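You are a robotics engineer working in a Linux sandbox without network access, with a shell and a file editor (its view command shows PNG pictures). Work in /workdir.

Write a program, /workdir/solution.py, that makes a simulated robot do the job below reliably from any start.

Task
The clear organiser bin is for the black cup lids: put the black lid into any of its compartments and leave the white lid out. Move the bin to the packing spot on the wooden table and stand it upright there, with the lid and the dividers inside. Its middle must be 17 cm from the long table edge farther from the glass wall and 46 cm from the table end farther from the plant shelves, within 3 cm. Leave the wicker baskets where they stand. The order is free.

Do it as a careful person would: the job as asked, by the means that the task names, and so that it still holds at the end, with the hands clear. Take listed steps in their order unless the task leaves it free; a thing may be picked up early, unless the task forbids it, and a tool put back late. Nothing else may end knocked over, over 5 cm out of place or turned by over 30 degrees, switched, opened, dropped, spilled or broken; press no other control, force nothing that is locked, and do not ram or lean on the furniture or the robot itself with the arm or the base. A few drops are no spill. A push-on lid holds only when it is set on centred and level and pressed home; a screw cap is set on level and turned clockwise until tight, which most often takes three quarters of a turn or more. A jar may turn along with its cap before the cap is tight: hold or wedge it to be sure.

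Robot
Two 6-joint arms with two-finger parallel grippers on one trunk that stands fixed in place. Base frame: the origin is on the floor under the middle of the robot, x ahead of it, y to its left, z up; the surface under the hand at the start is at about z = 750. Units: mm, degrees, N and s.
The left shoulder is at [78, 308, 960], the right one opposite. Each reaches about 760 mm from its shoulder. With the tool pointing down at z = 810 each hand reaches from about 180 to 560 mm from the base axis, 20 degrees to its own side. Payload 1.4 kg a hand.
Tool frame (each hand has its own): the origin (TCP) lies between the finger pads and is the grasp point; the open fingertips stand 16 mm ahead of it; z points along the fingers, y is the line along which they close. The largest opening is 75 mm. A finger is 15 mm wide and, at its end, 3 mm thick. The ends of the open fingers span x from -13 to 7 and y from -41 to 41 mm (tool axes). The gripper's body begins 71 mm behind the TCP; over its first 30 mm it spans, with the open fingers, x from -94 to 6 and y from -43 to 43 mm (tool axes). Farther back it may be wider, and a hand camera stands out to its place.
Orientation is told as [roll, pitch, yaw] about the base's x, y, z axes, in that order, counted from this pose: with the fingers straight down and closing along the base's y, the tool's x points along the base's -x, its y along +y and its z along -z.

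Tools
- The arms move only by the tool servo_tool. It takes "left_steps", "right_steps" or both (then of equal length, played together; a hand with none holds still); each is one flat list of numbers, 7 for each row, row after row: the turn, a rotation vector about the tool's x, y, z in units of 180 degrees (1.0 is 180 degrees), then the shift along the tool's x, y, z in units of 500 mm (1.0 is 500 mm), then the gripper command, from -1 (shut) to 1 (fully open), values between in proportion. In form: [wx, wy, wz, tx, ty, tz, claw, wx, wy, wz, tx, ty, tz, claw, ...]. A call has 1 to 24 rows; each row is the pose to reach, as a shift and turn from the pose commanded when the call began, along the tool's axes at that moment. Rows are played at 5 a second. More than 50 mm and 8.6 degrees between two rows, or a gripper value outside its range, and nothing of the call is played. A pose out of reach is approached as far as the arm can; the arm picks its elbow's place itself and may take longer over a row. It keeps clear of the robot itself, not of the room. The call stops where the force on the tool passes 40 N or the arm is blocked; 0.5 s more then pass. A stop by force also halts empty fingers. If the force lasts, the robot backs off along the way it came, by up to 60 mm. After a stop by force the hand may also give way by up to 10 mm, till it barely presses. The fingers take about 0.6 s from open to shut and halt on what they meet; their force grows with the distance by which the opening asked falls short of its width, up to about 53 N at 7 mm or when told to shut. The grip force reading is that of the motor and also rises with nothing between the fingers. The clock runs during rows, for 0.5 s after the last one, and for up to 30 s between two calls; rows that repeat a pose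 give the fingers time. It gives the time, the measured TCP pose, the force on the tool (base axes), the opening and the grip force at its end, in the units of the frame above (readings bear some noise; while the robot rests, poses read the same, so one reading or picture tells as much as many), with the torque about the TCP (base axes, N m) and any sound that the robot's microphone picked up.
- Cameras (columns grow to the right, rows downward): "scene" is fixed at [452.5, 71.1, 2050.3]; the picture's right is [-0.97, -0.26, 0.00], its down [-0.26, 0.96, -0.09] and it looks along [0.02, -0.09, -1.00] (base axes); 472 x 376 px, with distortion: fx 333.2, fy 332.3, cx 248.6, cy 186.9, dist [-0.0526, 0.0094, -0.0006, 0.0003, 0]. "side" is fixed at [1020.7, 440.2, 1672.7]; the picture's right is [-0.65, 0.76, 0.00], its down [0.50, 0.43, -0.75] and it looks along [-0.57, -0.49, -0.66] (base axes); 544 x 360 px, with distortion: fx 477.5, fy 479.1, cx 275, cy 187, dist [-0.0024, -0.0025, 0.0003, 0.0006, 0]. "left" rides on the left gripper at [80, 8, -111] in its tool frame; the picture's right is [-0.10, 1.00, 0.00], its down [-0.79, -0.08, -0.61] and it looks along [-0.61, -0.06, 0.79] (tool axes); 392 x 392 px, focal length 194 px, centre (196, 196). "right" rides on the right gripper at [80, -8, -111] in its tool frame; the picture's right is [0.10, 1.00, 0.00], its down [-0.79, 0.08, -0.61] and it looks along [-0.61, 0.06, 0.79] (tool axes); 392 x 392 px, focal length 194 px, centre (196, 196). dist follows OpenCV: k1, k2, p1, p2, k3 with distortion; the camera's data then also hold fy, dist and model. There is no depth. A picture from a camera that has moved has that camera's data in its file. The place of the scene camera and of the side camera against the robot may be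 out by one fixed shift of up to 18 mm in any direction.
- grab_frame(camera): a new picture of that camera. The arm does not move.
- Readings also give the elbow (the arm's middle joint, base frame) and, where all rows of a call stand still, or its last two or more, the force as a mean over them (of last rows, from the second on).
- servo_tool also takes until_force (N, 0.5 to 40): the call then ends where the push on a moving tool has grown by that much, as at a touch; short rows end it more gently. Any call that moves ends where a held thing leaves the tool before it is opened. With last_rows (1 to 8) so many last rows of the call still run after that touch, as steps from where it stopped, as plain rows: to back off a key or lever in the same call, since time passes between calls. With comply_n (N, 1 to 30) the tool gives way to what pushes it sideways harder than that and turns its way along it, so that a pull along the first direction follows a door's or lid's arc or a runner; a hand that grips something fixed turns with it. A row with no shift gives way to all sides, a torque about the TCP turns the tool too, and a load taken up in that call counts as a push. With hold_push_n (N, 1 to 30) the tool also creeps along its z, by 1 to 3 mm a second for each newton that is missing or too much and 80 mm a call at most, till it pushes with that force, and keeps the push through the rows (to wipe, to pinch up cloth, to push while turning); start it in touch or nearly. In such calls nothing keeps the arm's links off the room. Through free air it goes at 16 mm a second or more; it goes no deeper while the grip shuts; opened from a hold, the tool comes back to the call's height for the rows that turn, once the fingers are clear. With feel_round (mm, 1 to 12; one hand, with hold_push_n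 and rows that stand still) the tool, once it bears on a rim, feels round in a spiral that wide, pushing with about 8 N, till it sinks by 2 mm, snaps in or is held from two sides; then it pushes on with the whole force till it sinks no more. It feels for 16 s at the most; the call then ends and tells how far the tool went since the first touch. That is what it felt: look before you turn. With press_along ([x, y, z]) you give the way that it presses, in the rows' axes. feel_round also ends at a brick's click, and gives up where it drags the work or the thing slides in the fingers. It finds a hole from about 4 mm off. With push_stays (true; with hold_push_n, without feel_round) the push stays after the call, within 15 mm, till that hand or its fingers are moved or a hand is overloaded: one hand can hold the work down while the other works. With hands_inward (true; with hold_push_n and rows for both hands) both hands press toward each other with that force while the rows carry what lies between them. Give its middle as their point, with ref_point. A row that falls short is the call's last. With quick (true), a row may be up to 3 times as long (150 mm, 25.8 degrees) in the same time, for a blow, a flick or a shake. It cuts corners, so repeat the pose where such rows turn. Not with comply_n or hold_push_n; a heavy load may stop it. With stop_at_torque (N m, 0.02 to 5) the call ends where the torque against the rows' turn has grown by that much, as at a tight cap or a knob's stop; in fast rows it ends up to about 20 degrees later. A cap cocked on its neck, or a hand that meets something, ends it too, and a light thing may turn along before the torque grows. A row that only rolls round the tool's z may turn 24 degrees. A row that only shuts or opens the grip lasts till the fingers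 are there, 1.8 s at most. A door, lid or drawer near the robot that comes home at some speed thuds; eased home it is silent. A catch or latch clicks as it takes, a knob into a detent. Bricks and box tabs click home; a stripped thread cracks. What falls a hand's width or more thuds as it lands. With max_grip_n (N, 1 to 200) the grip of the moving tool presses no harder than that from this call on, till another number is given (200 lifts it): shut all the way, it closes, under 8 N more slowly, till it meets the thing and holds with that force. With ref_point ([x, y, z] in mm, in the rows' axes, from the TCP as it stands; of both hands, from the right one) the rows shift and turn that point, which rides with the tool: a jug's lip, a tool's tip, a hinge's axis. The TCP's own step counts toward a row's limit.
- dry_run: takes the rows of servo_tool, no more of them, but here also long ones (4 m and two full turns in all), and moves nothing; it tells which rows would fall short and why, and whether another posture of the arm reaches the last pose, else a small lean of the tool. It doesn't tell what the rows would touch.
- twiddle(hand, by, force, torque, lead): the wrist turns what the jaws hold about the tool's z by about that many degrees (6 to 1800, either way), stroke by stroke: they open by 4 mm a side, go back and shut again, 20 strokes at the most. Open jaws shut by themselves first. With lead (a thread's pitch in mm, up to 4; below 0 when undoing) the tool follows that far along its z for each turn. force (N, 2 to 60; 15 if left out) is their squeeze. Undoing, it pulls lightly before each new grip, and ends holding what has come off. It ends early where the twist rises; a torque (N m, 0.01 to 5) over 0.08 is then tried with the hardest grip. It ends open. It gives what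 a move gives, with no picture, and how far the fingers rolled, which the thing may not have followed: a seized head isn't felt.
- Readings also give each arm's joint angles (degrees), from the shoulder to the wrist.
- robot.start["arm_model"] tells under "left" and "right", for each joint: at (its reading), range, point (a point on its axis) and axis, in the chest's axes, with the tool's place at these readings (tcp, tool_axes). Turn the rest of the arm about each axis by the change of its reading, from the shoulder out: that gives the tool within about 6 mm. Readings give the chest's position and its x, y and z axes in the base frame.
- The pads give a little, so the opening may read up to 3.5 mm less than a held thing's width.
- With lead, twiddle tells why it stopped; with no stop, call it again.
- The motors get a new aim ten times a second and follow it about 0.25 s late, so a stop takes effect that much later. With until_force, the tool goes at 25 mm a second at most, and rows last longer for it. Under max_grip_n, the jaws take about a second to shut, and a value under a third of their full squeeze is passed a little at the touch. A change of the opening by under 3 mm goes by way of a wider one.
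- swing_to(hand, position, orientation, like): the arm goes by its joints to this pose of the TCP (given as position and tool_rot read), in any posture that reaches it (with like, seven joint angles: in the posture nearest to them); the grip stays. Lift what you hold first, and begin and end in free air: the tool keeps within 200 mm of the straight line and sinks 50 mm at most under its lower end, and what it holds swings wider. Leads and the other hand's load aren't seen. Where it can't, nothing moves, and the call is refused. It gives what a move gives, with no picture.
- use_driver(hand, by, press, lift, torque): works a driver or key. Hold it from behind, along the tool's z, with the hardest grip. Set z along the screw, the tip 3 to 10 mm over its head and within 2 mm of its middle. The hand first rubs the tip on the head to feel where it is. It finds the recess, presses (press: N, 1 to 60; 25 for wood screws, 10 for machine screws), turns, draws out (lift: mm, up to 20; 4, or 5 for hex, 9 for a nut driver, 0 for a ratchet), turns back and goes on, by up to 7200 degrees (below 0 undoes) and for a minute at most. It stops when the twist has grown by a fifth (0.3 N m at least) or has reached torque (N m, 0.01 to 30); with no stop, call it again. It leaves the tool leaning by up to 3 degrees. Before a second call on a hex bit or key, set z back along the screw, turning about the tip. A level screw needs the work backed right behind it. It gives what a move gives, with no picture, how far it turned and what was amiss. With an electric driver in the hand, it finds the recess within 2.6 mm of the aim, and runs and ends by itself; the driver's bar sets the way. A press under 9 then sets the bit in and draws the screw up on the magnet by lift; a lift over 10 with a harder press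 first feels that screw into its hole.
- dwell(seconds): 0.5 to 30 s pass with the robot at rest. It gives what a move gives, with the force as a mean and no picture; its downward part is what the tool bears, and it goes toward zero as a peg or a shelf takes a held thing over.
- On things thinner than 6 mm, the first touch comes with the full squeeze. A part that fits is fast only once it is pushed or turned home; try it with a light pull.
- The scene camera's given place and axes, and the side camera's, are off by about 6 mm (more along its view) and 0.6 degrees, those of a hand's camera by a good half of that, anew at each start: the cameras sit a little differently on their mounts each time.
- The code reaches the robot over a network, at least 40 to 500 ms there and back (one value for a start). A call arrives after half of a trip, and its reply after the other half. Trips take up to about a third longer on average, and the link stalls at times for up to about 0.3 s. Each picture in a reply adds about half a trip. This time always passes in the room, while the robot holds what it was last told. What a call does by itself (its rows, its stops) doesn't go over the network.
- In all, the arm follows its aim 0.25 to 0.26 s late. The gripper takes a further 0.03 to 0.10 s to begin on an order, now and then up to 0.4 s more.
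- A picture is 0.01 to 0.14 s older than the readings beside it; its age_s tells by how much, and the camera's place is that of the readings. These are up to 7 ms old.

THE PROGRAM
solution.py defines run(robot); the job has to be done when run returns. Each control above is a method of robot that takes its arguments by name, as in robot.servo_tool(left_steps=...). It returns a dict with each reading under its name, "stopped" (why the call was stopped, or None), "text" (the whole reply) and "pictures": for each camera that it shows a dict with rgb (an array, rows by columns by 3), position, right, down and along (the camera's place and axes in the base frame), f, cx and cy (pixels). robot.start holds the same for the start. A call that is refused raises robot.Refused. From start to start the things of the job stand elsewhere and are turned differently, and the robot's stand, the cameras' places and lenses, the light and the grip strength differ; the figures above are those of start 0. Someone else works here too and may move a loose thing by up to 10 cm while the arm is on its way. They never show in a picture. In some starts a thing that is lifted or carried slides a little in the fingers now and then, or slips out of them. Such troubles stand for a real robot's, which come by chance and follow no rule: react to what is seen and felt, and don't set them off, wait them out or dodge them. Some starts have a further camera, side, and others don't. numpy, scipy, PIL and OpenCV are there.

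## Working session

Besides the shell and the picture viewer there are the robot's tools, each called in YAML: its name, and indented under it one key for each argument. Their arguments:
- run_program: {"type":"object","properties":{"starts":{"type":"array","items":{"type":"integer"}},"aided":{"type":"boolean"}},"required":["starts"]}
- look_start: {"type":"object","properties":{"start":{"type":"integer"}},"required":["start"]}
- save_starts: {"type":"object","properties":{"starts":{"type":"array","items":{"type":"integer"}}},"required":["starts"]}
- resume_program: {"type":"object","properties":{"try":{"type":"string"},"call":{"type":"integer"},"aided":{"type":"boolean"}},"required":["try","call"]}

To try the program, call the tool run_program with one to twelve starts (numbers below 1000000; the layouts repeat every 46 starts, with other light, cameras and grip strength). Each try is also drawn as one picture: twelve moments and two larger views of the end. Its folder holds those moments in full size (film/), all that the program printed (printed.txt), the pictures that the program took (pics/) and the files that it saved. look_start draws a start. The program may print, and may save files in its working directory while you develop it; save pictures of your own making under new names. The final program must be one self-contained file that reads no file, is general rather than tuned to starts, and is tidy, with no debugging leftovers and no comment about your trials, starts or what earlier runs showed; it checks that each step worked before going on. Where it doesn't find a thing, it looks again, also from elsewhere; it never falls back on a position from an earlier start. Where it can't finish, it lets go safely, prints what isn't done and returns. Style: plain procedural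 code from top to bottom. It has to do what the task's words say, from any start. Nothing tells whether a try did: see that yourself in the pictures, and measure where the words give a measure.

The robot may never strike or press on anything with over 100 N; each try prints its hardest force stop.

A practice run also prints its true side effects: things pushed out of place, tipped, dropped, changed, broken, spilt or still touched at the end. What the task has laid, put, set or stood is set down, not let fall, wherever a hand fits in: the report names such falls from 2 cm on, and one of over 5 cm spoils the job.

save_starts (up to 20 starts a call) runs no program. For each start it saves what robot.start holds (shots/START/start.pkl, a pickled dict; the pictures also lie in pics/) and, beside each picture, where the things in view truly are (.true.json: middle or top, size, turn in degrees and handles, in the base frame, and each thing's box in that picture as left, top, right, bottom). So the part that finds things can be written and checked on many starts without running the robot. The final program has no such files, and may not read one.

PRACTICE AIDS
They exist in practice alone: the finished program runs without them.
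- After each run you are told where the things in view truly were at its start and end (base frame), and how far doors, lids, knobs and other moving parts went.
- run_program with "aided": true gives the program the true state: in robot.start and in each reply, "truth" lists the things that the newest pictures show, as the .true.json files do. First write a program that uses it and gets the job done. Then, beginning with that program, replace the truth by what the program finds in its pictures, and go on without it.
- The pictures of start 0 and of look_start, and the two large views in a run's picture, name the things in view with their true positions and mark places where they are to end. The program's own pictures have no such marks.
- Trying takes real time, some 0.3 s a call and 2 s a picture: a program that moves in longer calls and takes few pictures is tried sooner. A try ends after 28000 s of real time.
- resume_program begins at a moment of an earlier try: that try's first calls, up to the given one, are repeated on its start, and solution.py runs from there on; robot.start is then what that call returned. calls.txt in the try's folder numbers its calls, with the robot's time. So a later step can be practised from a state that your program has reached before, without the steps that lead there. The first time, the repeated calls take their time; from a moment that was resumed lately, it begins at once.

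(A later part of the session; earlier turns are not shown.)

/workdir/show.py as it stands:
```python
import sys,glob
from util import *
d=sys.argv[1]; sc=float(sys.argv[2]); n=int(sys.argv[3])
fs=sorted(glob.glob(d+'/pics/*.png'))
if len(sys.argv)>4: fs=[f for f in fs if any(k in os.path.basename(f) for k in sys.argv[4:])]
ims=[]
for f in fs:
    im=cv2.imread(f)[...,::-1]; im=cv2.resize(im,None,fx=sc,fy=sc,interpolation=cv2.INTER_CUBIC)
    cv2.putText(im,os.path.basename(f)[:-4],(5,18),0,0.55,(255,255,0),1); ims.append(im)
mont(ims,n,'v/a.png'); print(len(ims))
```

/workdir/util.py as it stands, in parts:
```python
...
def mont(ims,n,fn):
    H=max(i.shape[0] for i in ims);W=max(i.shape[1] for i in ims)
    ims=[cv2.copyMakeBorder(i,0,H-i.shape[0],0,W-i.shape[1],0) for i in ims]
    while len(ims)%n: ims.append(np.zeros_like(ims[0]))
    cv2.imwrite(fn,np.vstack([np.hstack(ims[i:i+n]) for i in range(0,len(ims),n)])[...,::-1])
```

run_program:
  starts: [3,9,34,12]
  aided: true

```text
start 3: the program ran to its end; ended at 39 s after 40 calls; force stops 0; side effects: none; picture: runs/008_start3/film.png
truly, at the start (base frame, mm): cup lid middle [620.0, 170.0, 863.0], turned -90.0 degrees; clear organiser bin middle [524.0, -177.0, 838.0], turned -90.0 degrees; wooden table top [720.0, 0.0, 750.0], turned -90.0 degrees; short divider middle [522.0, -237.0, 818.0], turned 0.0 degrees; long divider middle [519.0, -177.0, 818.0], turned -90.0 degrees; short divider middle [522.0, -117.0, 818.0], turned 0.0 degrees; cup lid middle [470.0, 557.0, 759.0], turned -90.0 degrees; large basket lid middle [700.0, 250.0, 849.0], turned -90.0 degrees; large lidded basket middle [700.0, 250.0, 797.0], turned -90.0 degrees
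truly, at the end (base frame, mm): cup lid middle [620.0, 170.0, 863.0], turned -90.0 degrees; clear organiser bin middle [524.0, -177.0, 838.0], turned -90.0 degrees; wooden table top [720.0, 0.0, 750.0], turned -90.0 degrees; paper cup middle [400.0, 830.0, 805.0], turned -80.0 degrees; cup lid middle [470.0, 557.0, 759.0], turned -90.0 degrees
-390. 1120.] err [ 0.4 -2.6 -5.2] [ 0.1  0.5 -0.3] F [0.5, -1.2, -1.4] open 75.1 0.0 q [-20.   0.  73.  84.  82. -18.] None
UNREACHABLE [ 380. -390. 1200.] 80.85219032892422
13 right to [ 380. -390. 1200.] err [ 41.9 -17.6  36. ] [ -5.4 -13.8  -0.2] F [0.9, -1.0, 4.0] open 75.1 0.0 q [-19.  16.  30.  86.  80. -16.] None
[(np.float64(14.469702589639837), 90, 0), (np.float64(18.07062007371659), 90, -110), (-12.0, 90, 110), (np.float64(25.96368828968901), -90, 0), (np.float64(13.39128644052478), -90, -110), (np.float64(7.162304673315219), -90, 110)]
15 right to [ 404. -177.  980.] err [-0.2  1.3 -1.3] [ 0.3  0.5 -0.3] F [4.7, 3.6, 2.2] open 60.1 0.1 q [ 29.  12.  92.  62.  97. -61.] None
17 right to [ 404. -177.  920.] err [-2.7  2.3  1.9] [ 0.1 -0.  -0. ] F [-5.2, -1.4, 0.4] open 60.1 0.1 q [ 28.  20.  94.  60.  93. -63.] None
19 right to [ 404. -177.  838.] err [0.4 0.4 2.7] [-0.1 -0.2 -0.1] F [1.0, 0.0, 2.4] open 60.1 0.1 q [ 27.  26. 105.  43.  93. -63.] None
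(array([ 524., -177.,  838.]), 0.0, 0)
22 right to [ 403. -179.  834.] err [0.6 2.1 5. ] [ 0.2 -0.5 -0.1] F [0.8, -1.0, 1.0] open 0.0 39.5 q [ 27.  26. 105.  43.  93. -63.] None
(array([ 524., -177.,  838.]), 0.0, 0)
25 right to [ 379. -201.  839.] err [ 1.7  1.3 -1. ] [ 0.1 -0.3 -0.1] F [2.4, 2.1, -0.6] open 0.0 39.2 q [ 26.  20. 114.  39.  93. -64.] None
(array([ 524., -177.,  838.]), 0.0, 0) [ 450. -250.    0.]
27 right to [ 355. -225.  839.] err [ 0.1  0.7 -0.1] [-0.1 -0.1 -0.1] F [5.6, 3.1, -0.4] open 0.0 39.0 q [ 23.  14. 123.  38.  93. -66.] None
(array([ 524., -177.,  838.]), 0.0, 0) [ 450. -250.    0.]
29 right to [ 330. -250.  839.] err [ 0.1  0.8 -0.8] [-0.1 -0.1 -0.1] F [3.7, 3.3, -0.9] open 0.0 39.6 q [ 21.   8. 131.  36.  92. -69.] None
(array([ 524., -177.,  838.]), 0.0, 0) [ 450. -250.    0.]
33 right to [ 329. -251.  840.] err [-0.   1.2 -1. ] [-0.3  0.2 -0.2] F [0.7, 1.2, -0.6] open 40.0 0.1 q [ 21.   8. 131.  36.  92. -69.] None
(array([ 524., -177.,  838.]), 0.0, 0)
35 right to [ 329. -249.  948.] err [-0.5 -1.8 -3.5] [-0.2  0.2  0.1] F [-2.4, -0.5, -2.7] open 40.0 0.0 q [ 20.  -2. 114.  62.  92. -70.] None
(array([ 524., -177.,  838.]), 0.0, 0)
37 right to [ 340. -410. 1120.] err [-1.3  0.2 -0.2] [-0.5 -0.3  0.3] F [-2.0, 2.6, -4.3] open 74.9 0.0 q [-24.   1.  70.  85.  80. -22.] None
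39 right to [ 138. -590. 1020.] err [1.2 1.4 3.1] [-0.5 -0.4  0.6] F [1.1, -1.1, 3.7] open 74.9 0.1 q [-75.   2.  92.  70.  90.  -0.] None
(array([ 524., -177.,  838.]), 0.0, 0) [ 450. -250.    0.]

start 9: the program ran to its end; ended at 47 s after 40 calls; force stops 0; side effects: none; picture: runs/008_start9/film.png
truly, at the start (base frame, mm): cup lid middle [212.0, 594.0, 863.0], turned -45.0 degrees; clear organiser bin middle [587.0, 8.0, 838.0], turned -45.0 degrees; wooden table top [403.0, 544.0, 750.0], turned -45.0 degrees; short divider middle [544.0, 49.0, 818.0], turned 45.0 degrees; long divider middle [584.0, 4.0, 818.0], turned -45.0 degrees; short divider middle [629.0, -36.0, 818.0], turned 45.0 degrees; large basket lid middle [212.0, 707.0, 849.0], turned -45.0 degrees
truly, at the end (base frame, mm): cup lid middle [212.0, 594.0, 863.0], turned -45.0 degrees; clear organiser bin middle [404.0, 161.0, 838.0], turned -49.0 degrees; wooden table top [403.0, 544.0, 750.0], turned -45.0 degrees; cup lid middle [28.0, 566.0, 759.0], turned -45.0 degrees; large basket lid middle [212.0, 707.0, 849.0], turned -45.0 degrees; large lidded basket middle [212.0, 707.0, 797.0], turned -45.0 degrees
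5, -1.8, -2.1] open 74.9 0.0 q [ 16.  42.  22.  80.  78. -26.] None
UNREACHABLE [ 579. -113. 1200.] 95.30277074198328
13 right to [ 579. -113. 1200.] err [-57.3 -20.  -69.5] [ 2.9 -7.7 -1.1] F [6.1, 2.0, 3.6] open 74.9 0.1 q [ 17.  38.  23.  79.  74. -23.] None
[(np.float64(0.36109098664503847), 90, 0), (-12.0, 90, -110), (np.float64(-4.445624326629613), 90, 110), (np.float64(12.245372289009481), -90, 0), (-12.0, -90, -110), (-12.0, -90, 110)]
15 right to [502. -77. 980.] err [-0.3 -2.7 -5.1] [ 0.   0.7 -0.4] F [-1.0, -0.3, -1.8] open 59.9 0.1 q [  30.   36.   60.   70.   86. -104.] None
17 right to [502. -77. 920.] err [-0.4 -0.4 -0.8] [-0.1  0.1 -0. ] F [-8.7, -5.6, -2.7] open 59.9 0.1 q [  31.   45.   56.   73.   89. -104.] None
19 right to [502. -77. 838.] err [1.2 0.1 2.8] [ 0.2 -0.4 -0.2] F [3.2, 2.4, 2.2] open 59.9 0.1 q [  31.   47.   70.   56.   89. -104.] None
(array([587.,   8., 838.]), 45.0, 0)
22 right to [501. -77. 833.] err [0.5 1.5 5.8] [ 0.  -0.3  0.7] F [-2.4, -2.0, 2.0] open 2.7 54.6 q [  31.   47.   70.   57.   89. -104.] None
(array([589.,   8., 838.]), 44.0, 0)
25 right to [436. -20. 839.] err [ 9.5 -9.   0.3] [-0.9 -1.8 -2.4] F [6.7, 2.2, 0.1] open 2.6 53.4 q [ 41.  43.  79.  52.  92. -92.] None
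(array([541.,  46., 838.]), 41.0, 0) [388.7766953 176.8069991   0.       ]
27 right to [370.  35. 839.] err [ 4.5 -7.8  0.9] [-1.1 -1.2 -2. ] F [1.3, -1.0, -1.8] open 2.6 54.1 q [ 52.  42.  80.  52.  92. -81.] None
(array([471., 103., 838.]), 41.0, 0) [388.7766953 176.8069991   0.       ]
29 right to [303.  93. 839.] err [ 3.4 -6.7  2.3] [-0.8 -0.5 -2. ] F [2.2, -1.0, 0.2] open 2.6 53.8 q [ 64.  45.  74.  56.  93. -70.] None
(array([404., 161., 838.]), 41.0, 0) [388.7766953 176.8069991   0.       ]
33 right to [301.  94. 837.] err [-1.2 -2.5  3.6] [-0.3 -0.4 -0.8] F [-1.9, -5.1, 0.4] open 39.8 0.1 q [ 64.  45.  74.  56.  92. -70.] None
(array([404., 161., 838.]), 41.0, 0)
35 right to [300.  91. 951.] err [ 1.1 -2.9 -3.2] [-0.6  0.3 -0.1] F [0.9, 0.4, -2.4] open 39.8 0.0 q [ 64.  42.  54.  78.  92. -71.] None
(array([404., 161., 838.]), 41.0, 0)
UNREACHABLE [ 424.  -14. 1120.] 42.35073815348032
37 right to [ 424.  -14. 1120.] err [ -7.2  -4.7 -20.5] [ 2.9 -4.5  0.4] F [-3.4, -3.5, -6.1] open 74.6 0.0 q [38. 35. 32. 83. 87. -7.] None
39 right to [ 320. -450. 1020.] err [ 1.6 -0.1 -2.4] [0.2 0.4 0.4] F [4.8, -2.7, 2.3] open 74.6 0.0 q [-30.   3.  92.  70.  90.  -0.] None
(array([404., 161., 838.]), 41.0, 0) [388.7766953 176.8069991   0.       ]

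start 34: the program ran to its end; ended at 54 s after 40 calls; force stops 0; side effects: none; picture: runs/008_start34/film.png
truly, at the start (base frame, mm): cup lid middle [620.0, 220.0, 863.0], turned -90.0 degrees; clear organiser bin middle [560.0, -515.0, 838.0], turned -90.0 degrees; wooden table top [720.0, 50.0, 750.0], turned -90.0 degrees; cup lid middle [470.0, 287.0, 759.0], turned -90.0 degrees; short divider middle [558.0, -455.0, 818.0], turned 0.0 degrees; long divider middle [555.0, -515.0, 818.0], turned -90.0 degrees; large basket lid middle [700.0, 300.0, 849.0], turned -90.0 degrees; large lidded basket middle [700.0, 300.0, 797.0], turned -90.0 degrees; short divider middle [558.0, -575.0, 818.0], turned 0.0 degrees
truly, at the end (base frame, mm): cup lid middle [620.0, 220.0, 863.0], turned -90.0 degrees; clear organiser bin middle [457.0, -221.0, 838.0], turned -93.0 degrees; wooden table top [720.0, 50.0, 750.0], turned -90.0 degrees; paper cup middle [400.0, 880.0, 805.0], turned -80.0 degrees
717
11 right to [ 340. -573. 1120.] err [ 36.3 -43.   35.1] [-13.5 -12.3  -0.6] F [-1.3, 2.5, -3.5] open 75.1 0.1 q [-48.  32.  25.  88.  72. -44.] None
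UNREACHABLE [ 380. -573. 1200.] 96.40155903233341
13 right to [ 380. -573. 1200.] err [ 16.3 -21.    4.4] [-14.4 -14.   -1. ] F [-3.7, 2.8, -3.8] open 75.1 0.0 q [-47.  28.  24.  82.  66. -40.] None
[(np.float64(15.543769218313713), 90, 0), (-12.0, 90, -110), (-12.0, 90, 110), (np.float64(2.8711025896564024), -90, 0), (-12.0, -90, -110), (np.float64(7.500874593294412), -90, 110)]
15 right to [ 440. -515.  980.] err [-1.  -0.9  4.7] [-0.4 -0.6  0. ] F [-5.2, 3.1, -1.2] open 59.9 0.0 q [-38.  31.  66.  71.  81.  53.] None
17 right to [ 440. -515.  920.] err [ 0.7 -0.4  1.4] [-0.3 -0.4  0.1] F [4.7, -4.4, 2.4] open 59.9 0.0 q [-36.  39.  66.  70.  86.  54.] None
19 right to [ 440. -515.  838.] err [ 0.1 -0.1  1.6] [-0.2 -0.4 -0.1] F [1.5, -1.9, 1.4] open 59.9 0.1 q [-36.  42.  79.  53.  86.  55.] None
(array([ 560., -515.,  838.]), 0.0, 0)
22 right to [ 439. -514.  834.] err [-1.5 -0.6  5.5] [-0.4 -0.1  0.2] F [-1.2, 1.4, 2.1] open 2.8 50.1 q [-36.  42.  79.  54.  87.  54.] None
(array([ 563., -515.,  838.]), 0.0, 0)
25 right to [ 401. -411.  839.] err [  7.1 -10.5  -0.5] [-1.6 -1.5 -2.1] F [3.6, -4.1, -0.3] open 2.8 49.8 q [-26.  25. 107.  40.  89.  66.] None
(array([ 533., -430.,  838.]), -3.0, 0) [ 450. -200.    0.]
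27 right to [ 365. -307.  839.] err [ 6.5 -7.8 -0.8] [-1.4 -1.  -2.2] F [4.6, -3.7, -0.8] open 2.8 49.6 q [-10.  12. 125.  36.  90.  82.] None
(array([ 495., -326.,  838.]), -3.0, 0) [ 450. -200.    0.]
29 right to [ 327. -200.  839.] err [ 5.5 -7.2 -0.4] [-1.1 -1.1 -2.3] F [3.6, -1.9, 1.1] open 2.8 50.1 q [ 12.   5. 134.  35.  93. 104.] None
(array([ 457., -221.,  838.]), -3.0, 0) [ 450. -200.    0.]
33 right to [ 326. -200.  839.] err [ 4.  -1.1 -0.5] [-0.2 -0.7 -0.6] F [1.9, 0.7, -0.2] open 39.7 0.1 q [ 13.   5. 134.  35.  92. 103.] None
(array([ 457., -221.,  838.]), -3.0, 0)
35 right to [ 330. -201.  949.] err [-1.1 -0.8 -0.5] [-0.4  0.4 -0.1] F [0.2, 0.9, -1.0] open 39.7 0.1 q [ 12.  -4. 116.  63.  92. 102.] None
(array([ 457., -221.,  838.]), -3.0, 0)
37 right to [ 340. -360. 1120.] err [-0.2 -0.2 -1.4] [-0.2  0.1 -0.1] F [-3.1, 3.3, -5.9] open 74.6 0.0 q [-13.  -2.  74.  83.  85. -12.] None
39 right to [ 138. -590. 1020.] err [2.1 2.3 3.4] [-0.4 -0.2  0.3] F [0.4, -3.2, 2.0] open 74.6 0.1 q [-75.   2.  92.  71.  90.   0.] None
(array([ 457., -221.,  838.]), -3.0, 0) [ 450. -200.    0.]

start 12: the program ran to its end; ended at 39 s after 40 calls; force stops 0; side effects: none; picture: runs/008_start12/film.png
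truly, at the start (base frame, mm): cup lid middle [520.0, 220.0, 863.0], turned -90.0 degrees; clear organiser bin middle [595.0, -125.0, 838.0], turned -90.0 degrees; wooden table top [620.0, 50.0, 750.0], turned -90.0 degrees; large basket lid middle [600.0, 300.0, 849.0], turned -90.0 degrees; large lidded basket middle [600.0, 300.0, 797.0], turned -90.0 degrees; short divider middle [593.0, -185.0, 818.0], turned 0.0 degrees; long divider middle [590.0, -125.0, 818.0], turned -90.0 degrees; cup lid middle [370.0, 566.0, 759.0], turned -90.0 degrees; short divider middle [593.0, -65.0, 818.0], turned 0.0 degrees
truly, at the end (base frame, mm): cup lid middle [520.0, 220.0, 863.0], turned -90.0 degrees; clear organiser bin middle [359.0, -195.0, 838.0], turned -90.0 degrees; wooden table top [620.0, 50.0, 750.0], turned -90.0 degrees; cup lid middle [370.0, 566.0, 759.0], turned -90.0 degrees; paper cup middle [300.0, 880.0, 805.0], turned -80.0 degrees
rr [ 3.9  0.3 -0.5] [-0.2 -0.7 -0.1] F [-1.1, 0.0, -3.1] open 74.1 0.1 q [-14. -22.  89.  88.  84. -13.] None
UNREACHABLE [ 280. -339. 1200.] 44.84255302924709
13 right to [ 280. -339. 1200.] err [26.8 -5.3 16.2] [-2.2 -7.6 -0.2] F [2.1, -2.0, 5.3] open 74.1 0.0 q [-13. -10.  60.  88.  83. -11.] None
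[(np.float64(7.921066897395846), 90, 0), (np.float64(10.906764624863882), 90, -110), (-12.0, 90, 110), (np.float64(14.405714139611447), -90, 0), (np.float64(9.882833520892603), -90, -110), (-12.0, -90, 110)]
15 right to [ 475. -125.  980.] err [-2.2  1.2  5. ] [ 0.8 -0.3 -0.3] F [-0.4, -1.0, 1.4] open 60.3 0.0 q [ 31.  32.  63.  71.  97. -60.] None
17 right to [ 475. -125.  920.] err [0.5 0.4 1.2] [0.1 0.1 0. ] F [0.3, 1.1, -0.5] open 60.3 0.1 q [ 29.  42.  61.  72.  93. -61.] None
19 right to [ 475. -125.  838.] err [1.6 1.9 3.6] [ 0.2 -0.3 -0. ] F [-0.6, 0.0, 1.3] open 60.3 0.1 q [ 29.  44.  75.  55.  93. -61.] None
(array([ 595., -125.,  838.]), 0.0, 0)
22 right to [ 474. -126.  834.] err [0.4 2.  5.1] [0.5 0.1 0.4] F [-1.6, -0.3, 0.9] open 2.4 55.6 q [ 29.  45.  75.  55.  93. -62.] None
(array([ 597., -125.,  838.]), 0.0, 0)
25 right to [ 393. -149.  839.] err [12.9  5.5 -0.5] [ 1.3 -2.5  0.8] F [7.3, 3.0, 0.4] open 2.4 55.8 q [ 31.  28. 103.  41.  93. -60.] None
(array([ 531., -145.,  838.]), 0.0, 0) [ 350. -200.    0.]
27 right to [ 312. -173.  839.] err [ 8.6  4.7 -0.6] [ 1.2 -1.7  1. ] F [5.4, 2.7, -1.8] open 2.4 56.4 q [ 36.  12. 125.  36.  93. -56.] None
(array([ 446., -169.,  838.]), 0.0, 0) [ 350. -200.    0.]
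29 right to [ 229. -199.  839.] err [ 5.5  4.9 -0.2] [ 1.1 -1.4  0.7] F [5.5, 1.1, -1.3] open 2.4 55.5 q [ 44.  -5. 144.  35.  94. -48.] None
(array([ 359., -195.,  838.]), 0.0, 0) [ 350. -200.    0.]
33 right to [ 227. -201.  839.] err [ 2.6  2.2 -0.3] [ 0.4 -0.2  0.3] F [1.5, 0.5, -0.4] open 39.4 0.0 q [ 44.  -5. 144.  37.  94. -47.] None
(array([ 359., -195.,  838.]), 0.0, 0)
35 right to [ 230. -199.  949.] err [-2.1 -2.5  1.2] [-0.1  0.  -0.2] F [1.2, -1.7, -1.9] open 39.4 0.0 q [ 44. -15. 125.  66.  94. -46.] None
(array([ 359., -195.,  838.]), 0.0, 0)
UNREACHABLE [ 240. -360. 1120.] 6.583726341522354
37 right to [ 240. -360. 1120.] err [ 4.9 -2.2 -2.4] [-0.7 -0.7  0.1] F [1.2, 1.6, -2.8] open 74.5 0.0 q [-22. -20.  89.  88.  81. -20.] None
39 right to [ 138. -590. 1020.] err [ 1.7 -0.4  2.2] [-0.3 -0.4  0.7] F [0.5, 1.7, 0.8] open 74.5 0.1 q [-75.   2.  92.  70.  90.  -0.] None
(array([ 359., -195.,  838.]), 0.0, 0) [ 350. -200.    0.]
```

```bash
cd /workdir && python3 show.py runs/008_start3 1.0 5 right side && cp v/a.png v/b.png && python3 show.py runs/008_start34 1.0 5 right side
```

```text
18
18
```

View /workdir/v/b.png

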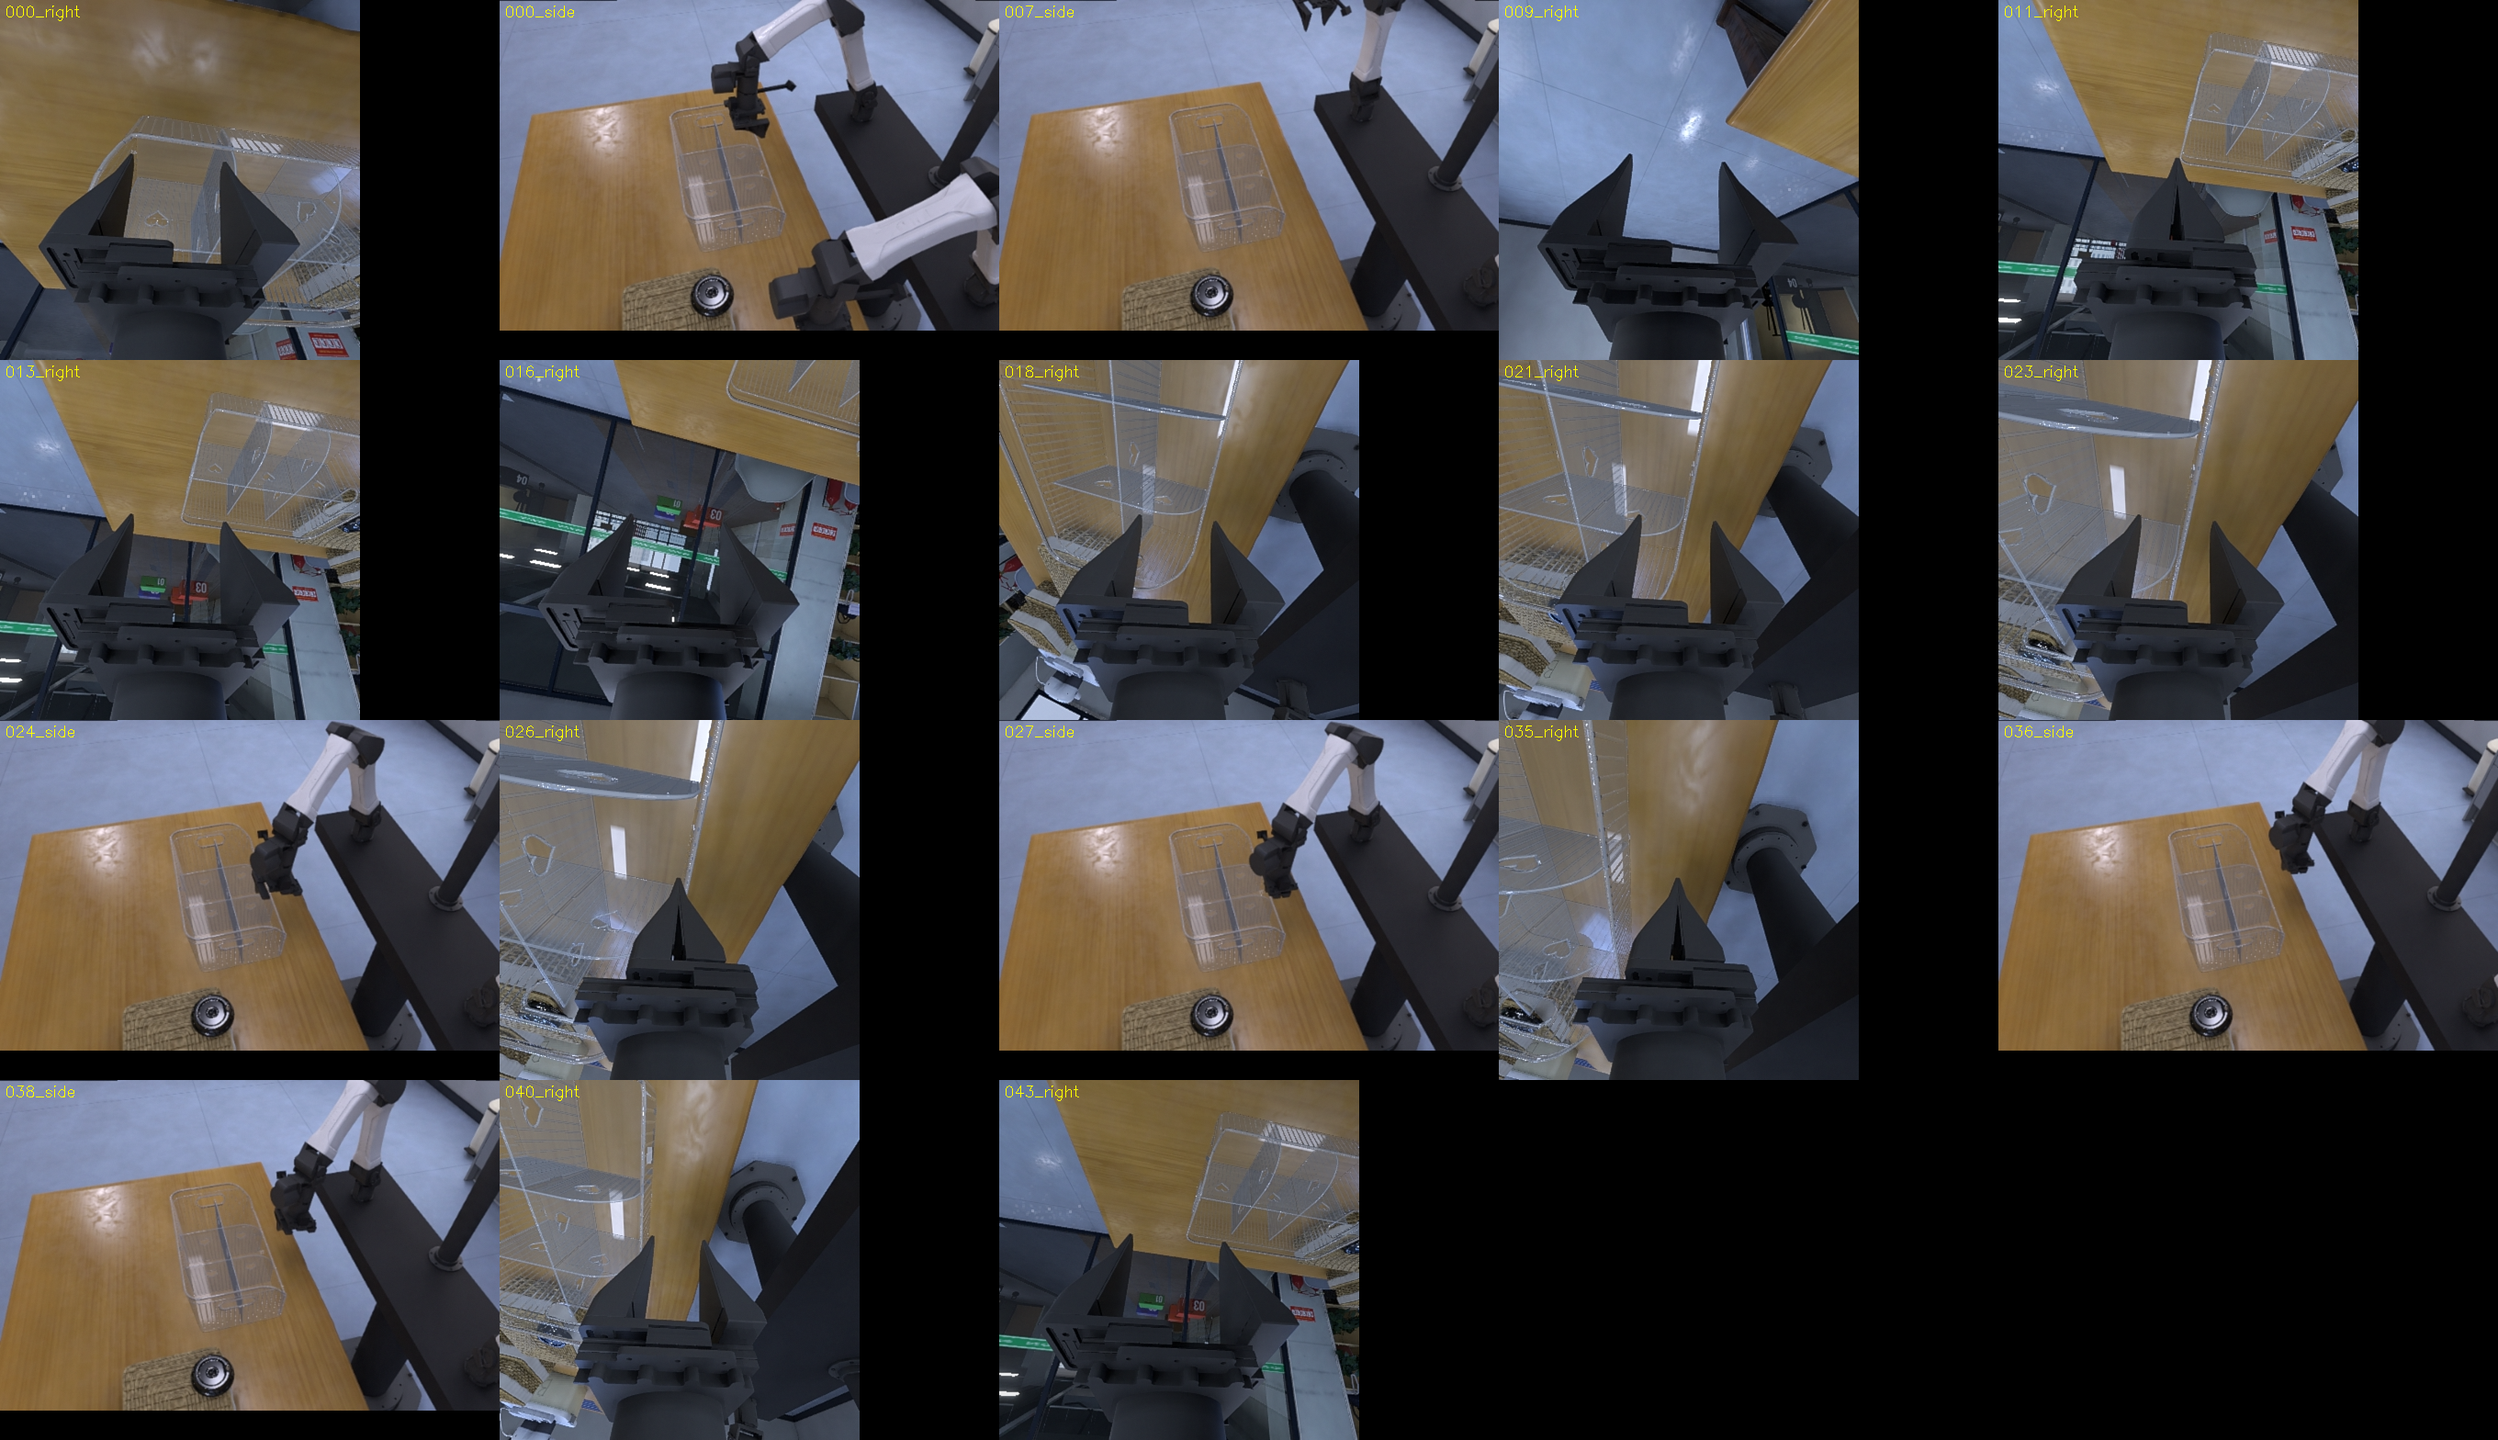

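```bash
cd /workdir && cat > t16.py <<'E'
from util import *
ims=[]
for f,box,k in[('008_start3/pics/011_right',(200,10,392,210),4.5),('008_start3/pics/007_side',(160,100,340,290),4.7),('008_start12/pics/043_right',(100,0,392,200),4),('008_start34/pics/043_right',(100,0,392,200),4)]:
    im=cv2.imread('runs/'+f+'.png')[box[1]:box[3],box[0]:box[2],::-1]
    ims.append(cv2.resize((255*(im/200.).clip(0,1)).astype(np.uint8),None,fx=k,fy=k,interpolation=cv2.INTER_CUBIC))
mont(ims,2,'v/a.png')
E
python3 t16.py
```

```text
[ WARN:0@0.071] global loadsave.cpp:275 findDecoder imread_('runs/008_start34/pics/043_right.png'): can't open/read file: check file path/integrity
Traceback (most recent call last):
  File "/workdir/t16.py", line 4, in <module>
    im=cv2.imread('runs/'+f+'.png')[box[1]:box[3],box[0]:box[2],::-1]
       ~~~~~~~~~~~~~~~~~~~~~~~~~~~~^^^^^^^^^^^^^^^^^^^^^^^^^^^^^^^^^^
TypeError: 'NoneType' object is not subscriptable
```

View /workdir/v/a.png

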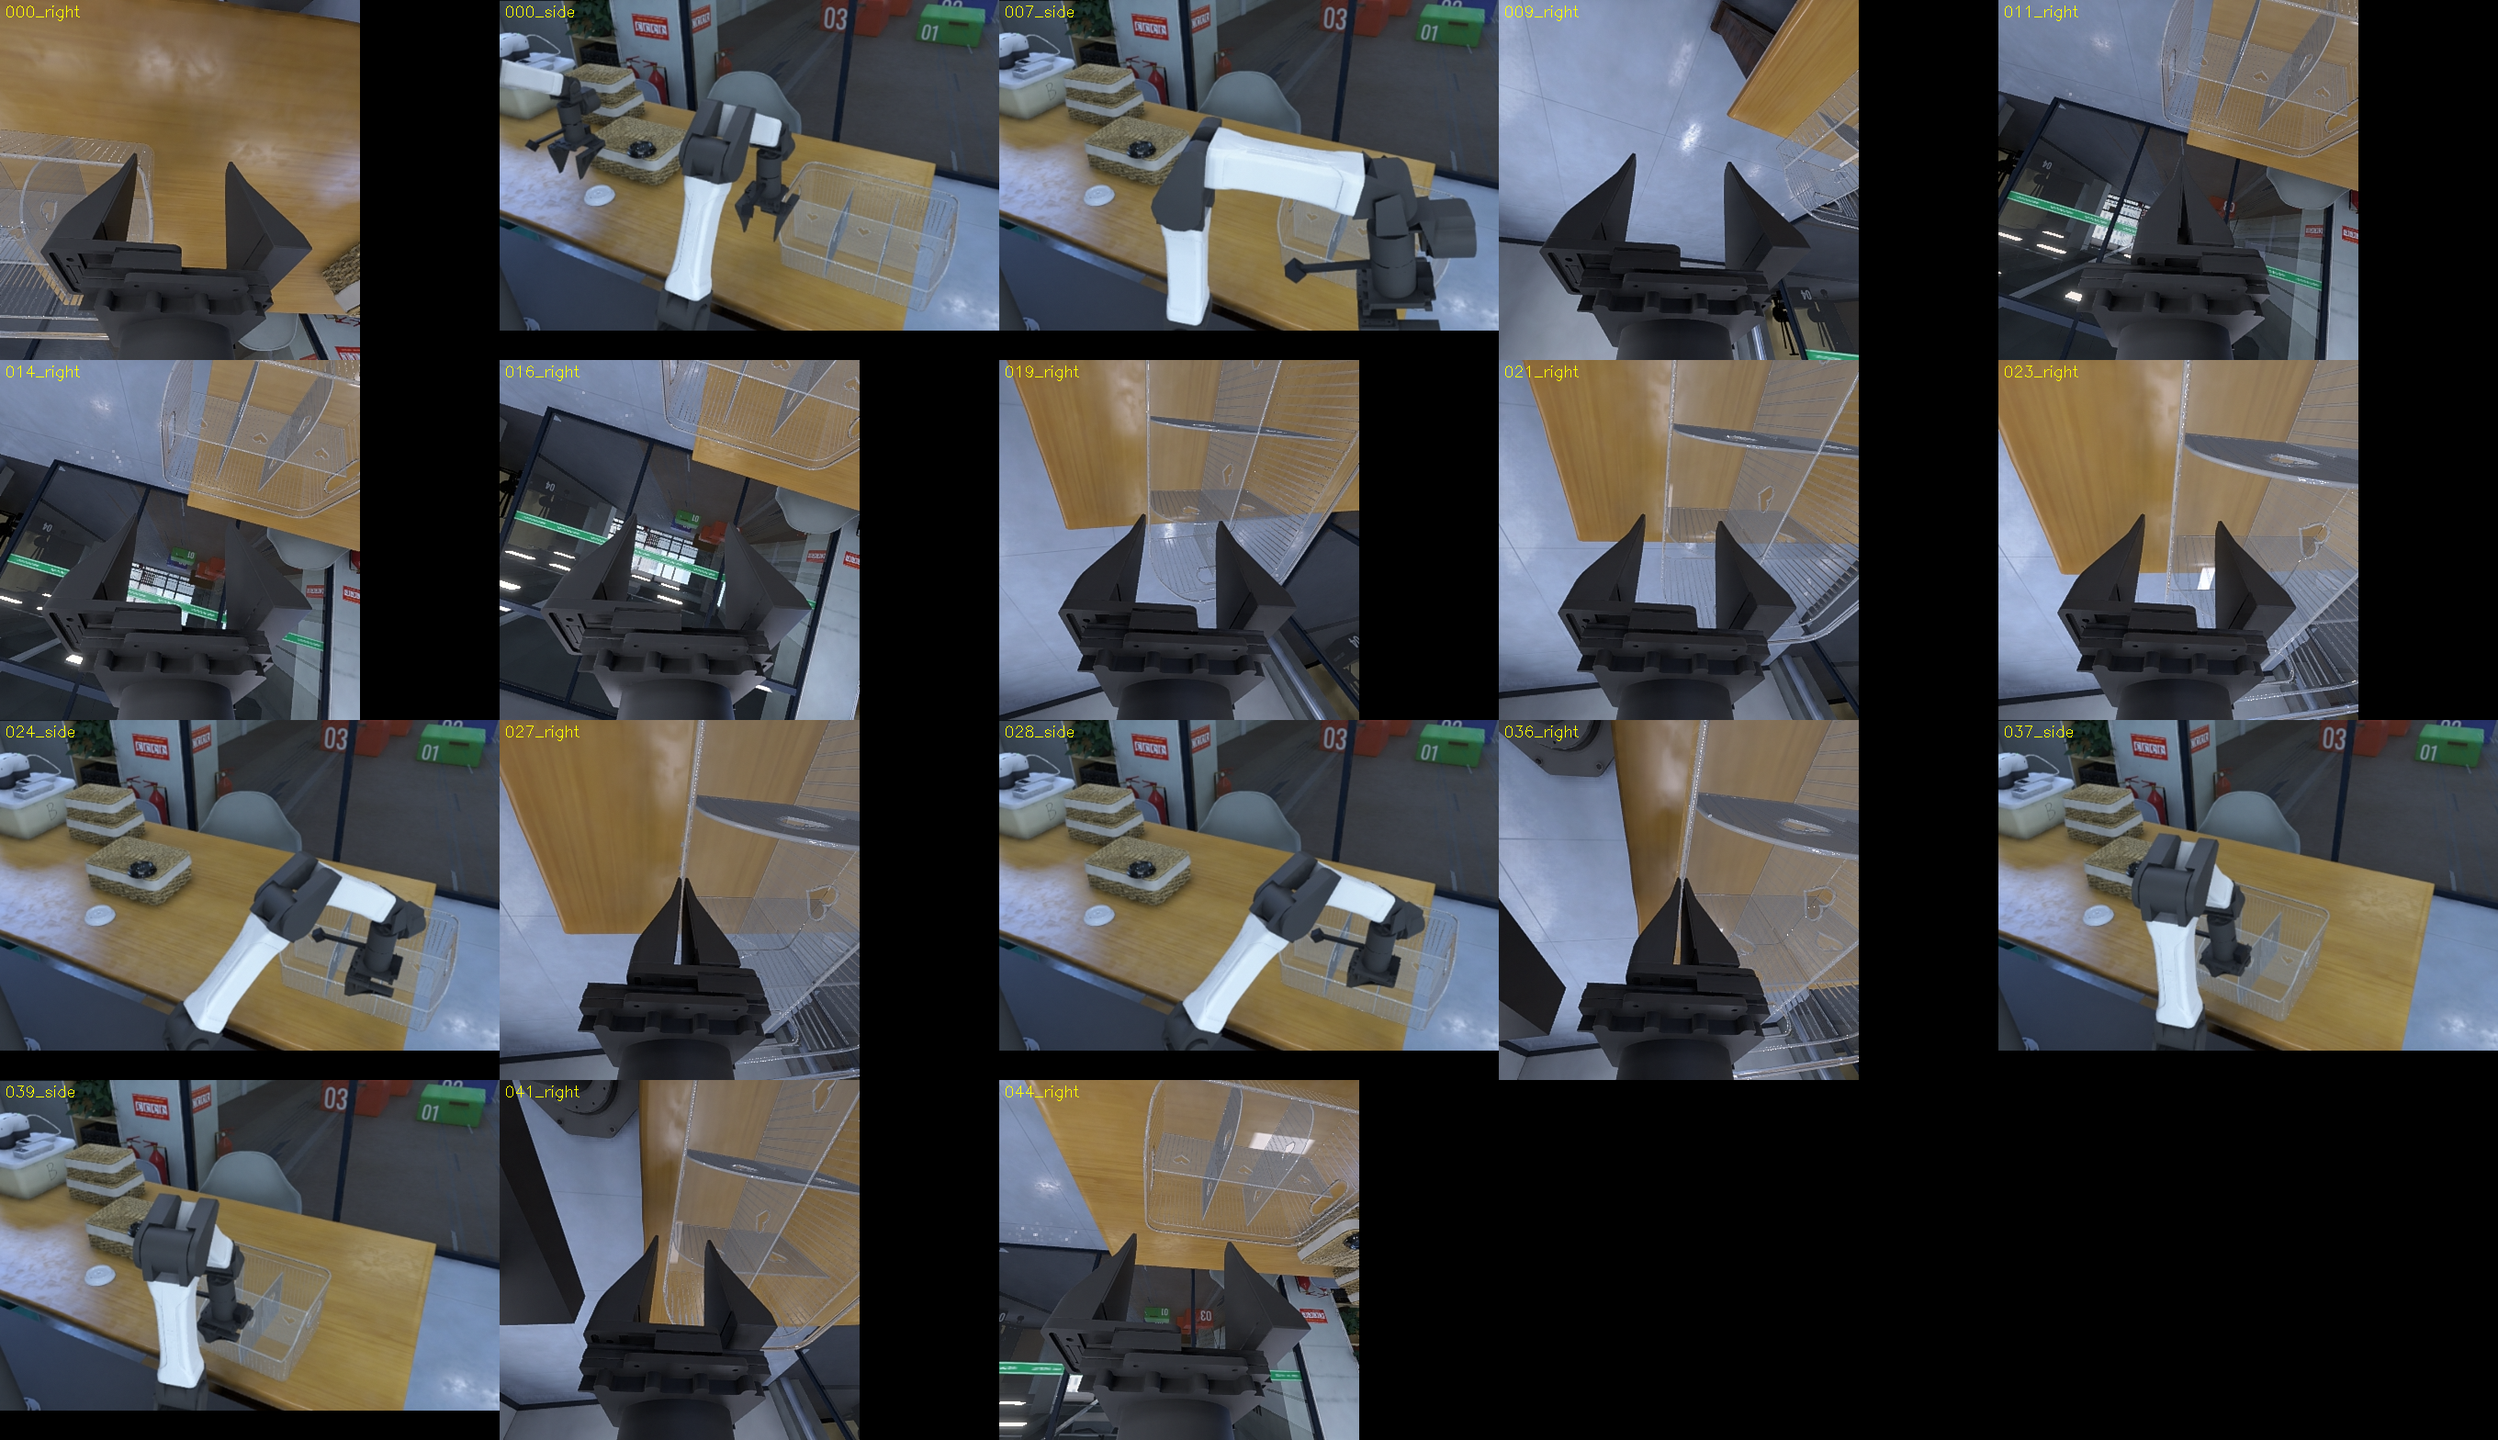

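```bash
cd /workdir && sed -i 's#008_start34/pics/043_right#008_start34/pics/044_right#; s#(100,0,392,200),4)\]#(100,0,392,200),3.2)]#' t16.py && ls runs/008_start12/pics | grep right.png | tail -2; python3 t16.py
```

```text
040_right.png
043_right.png
```

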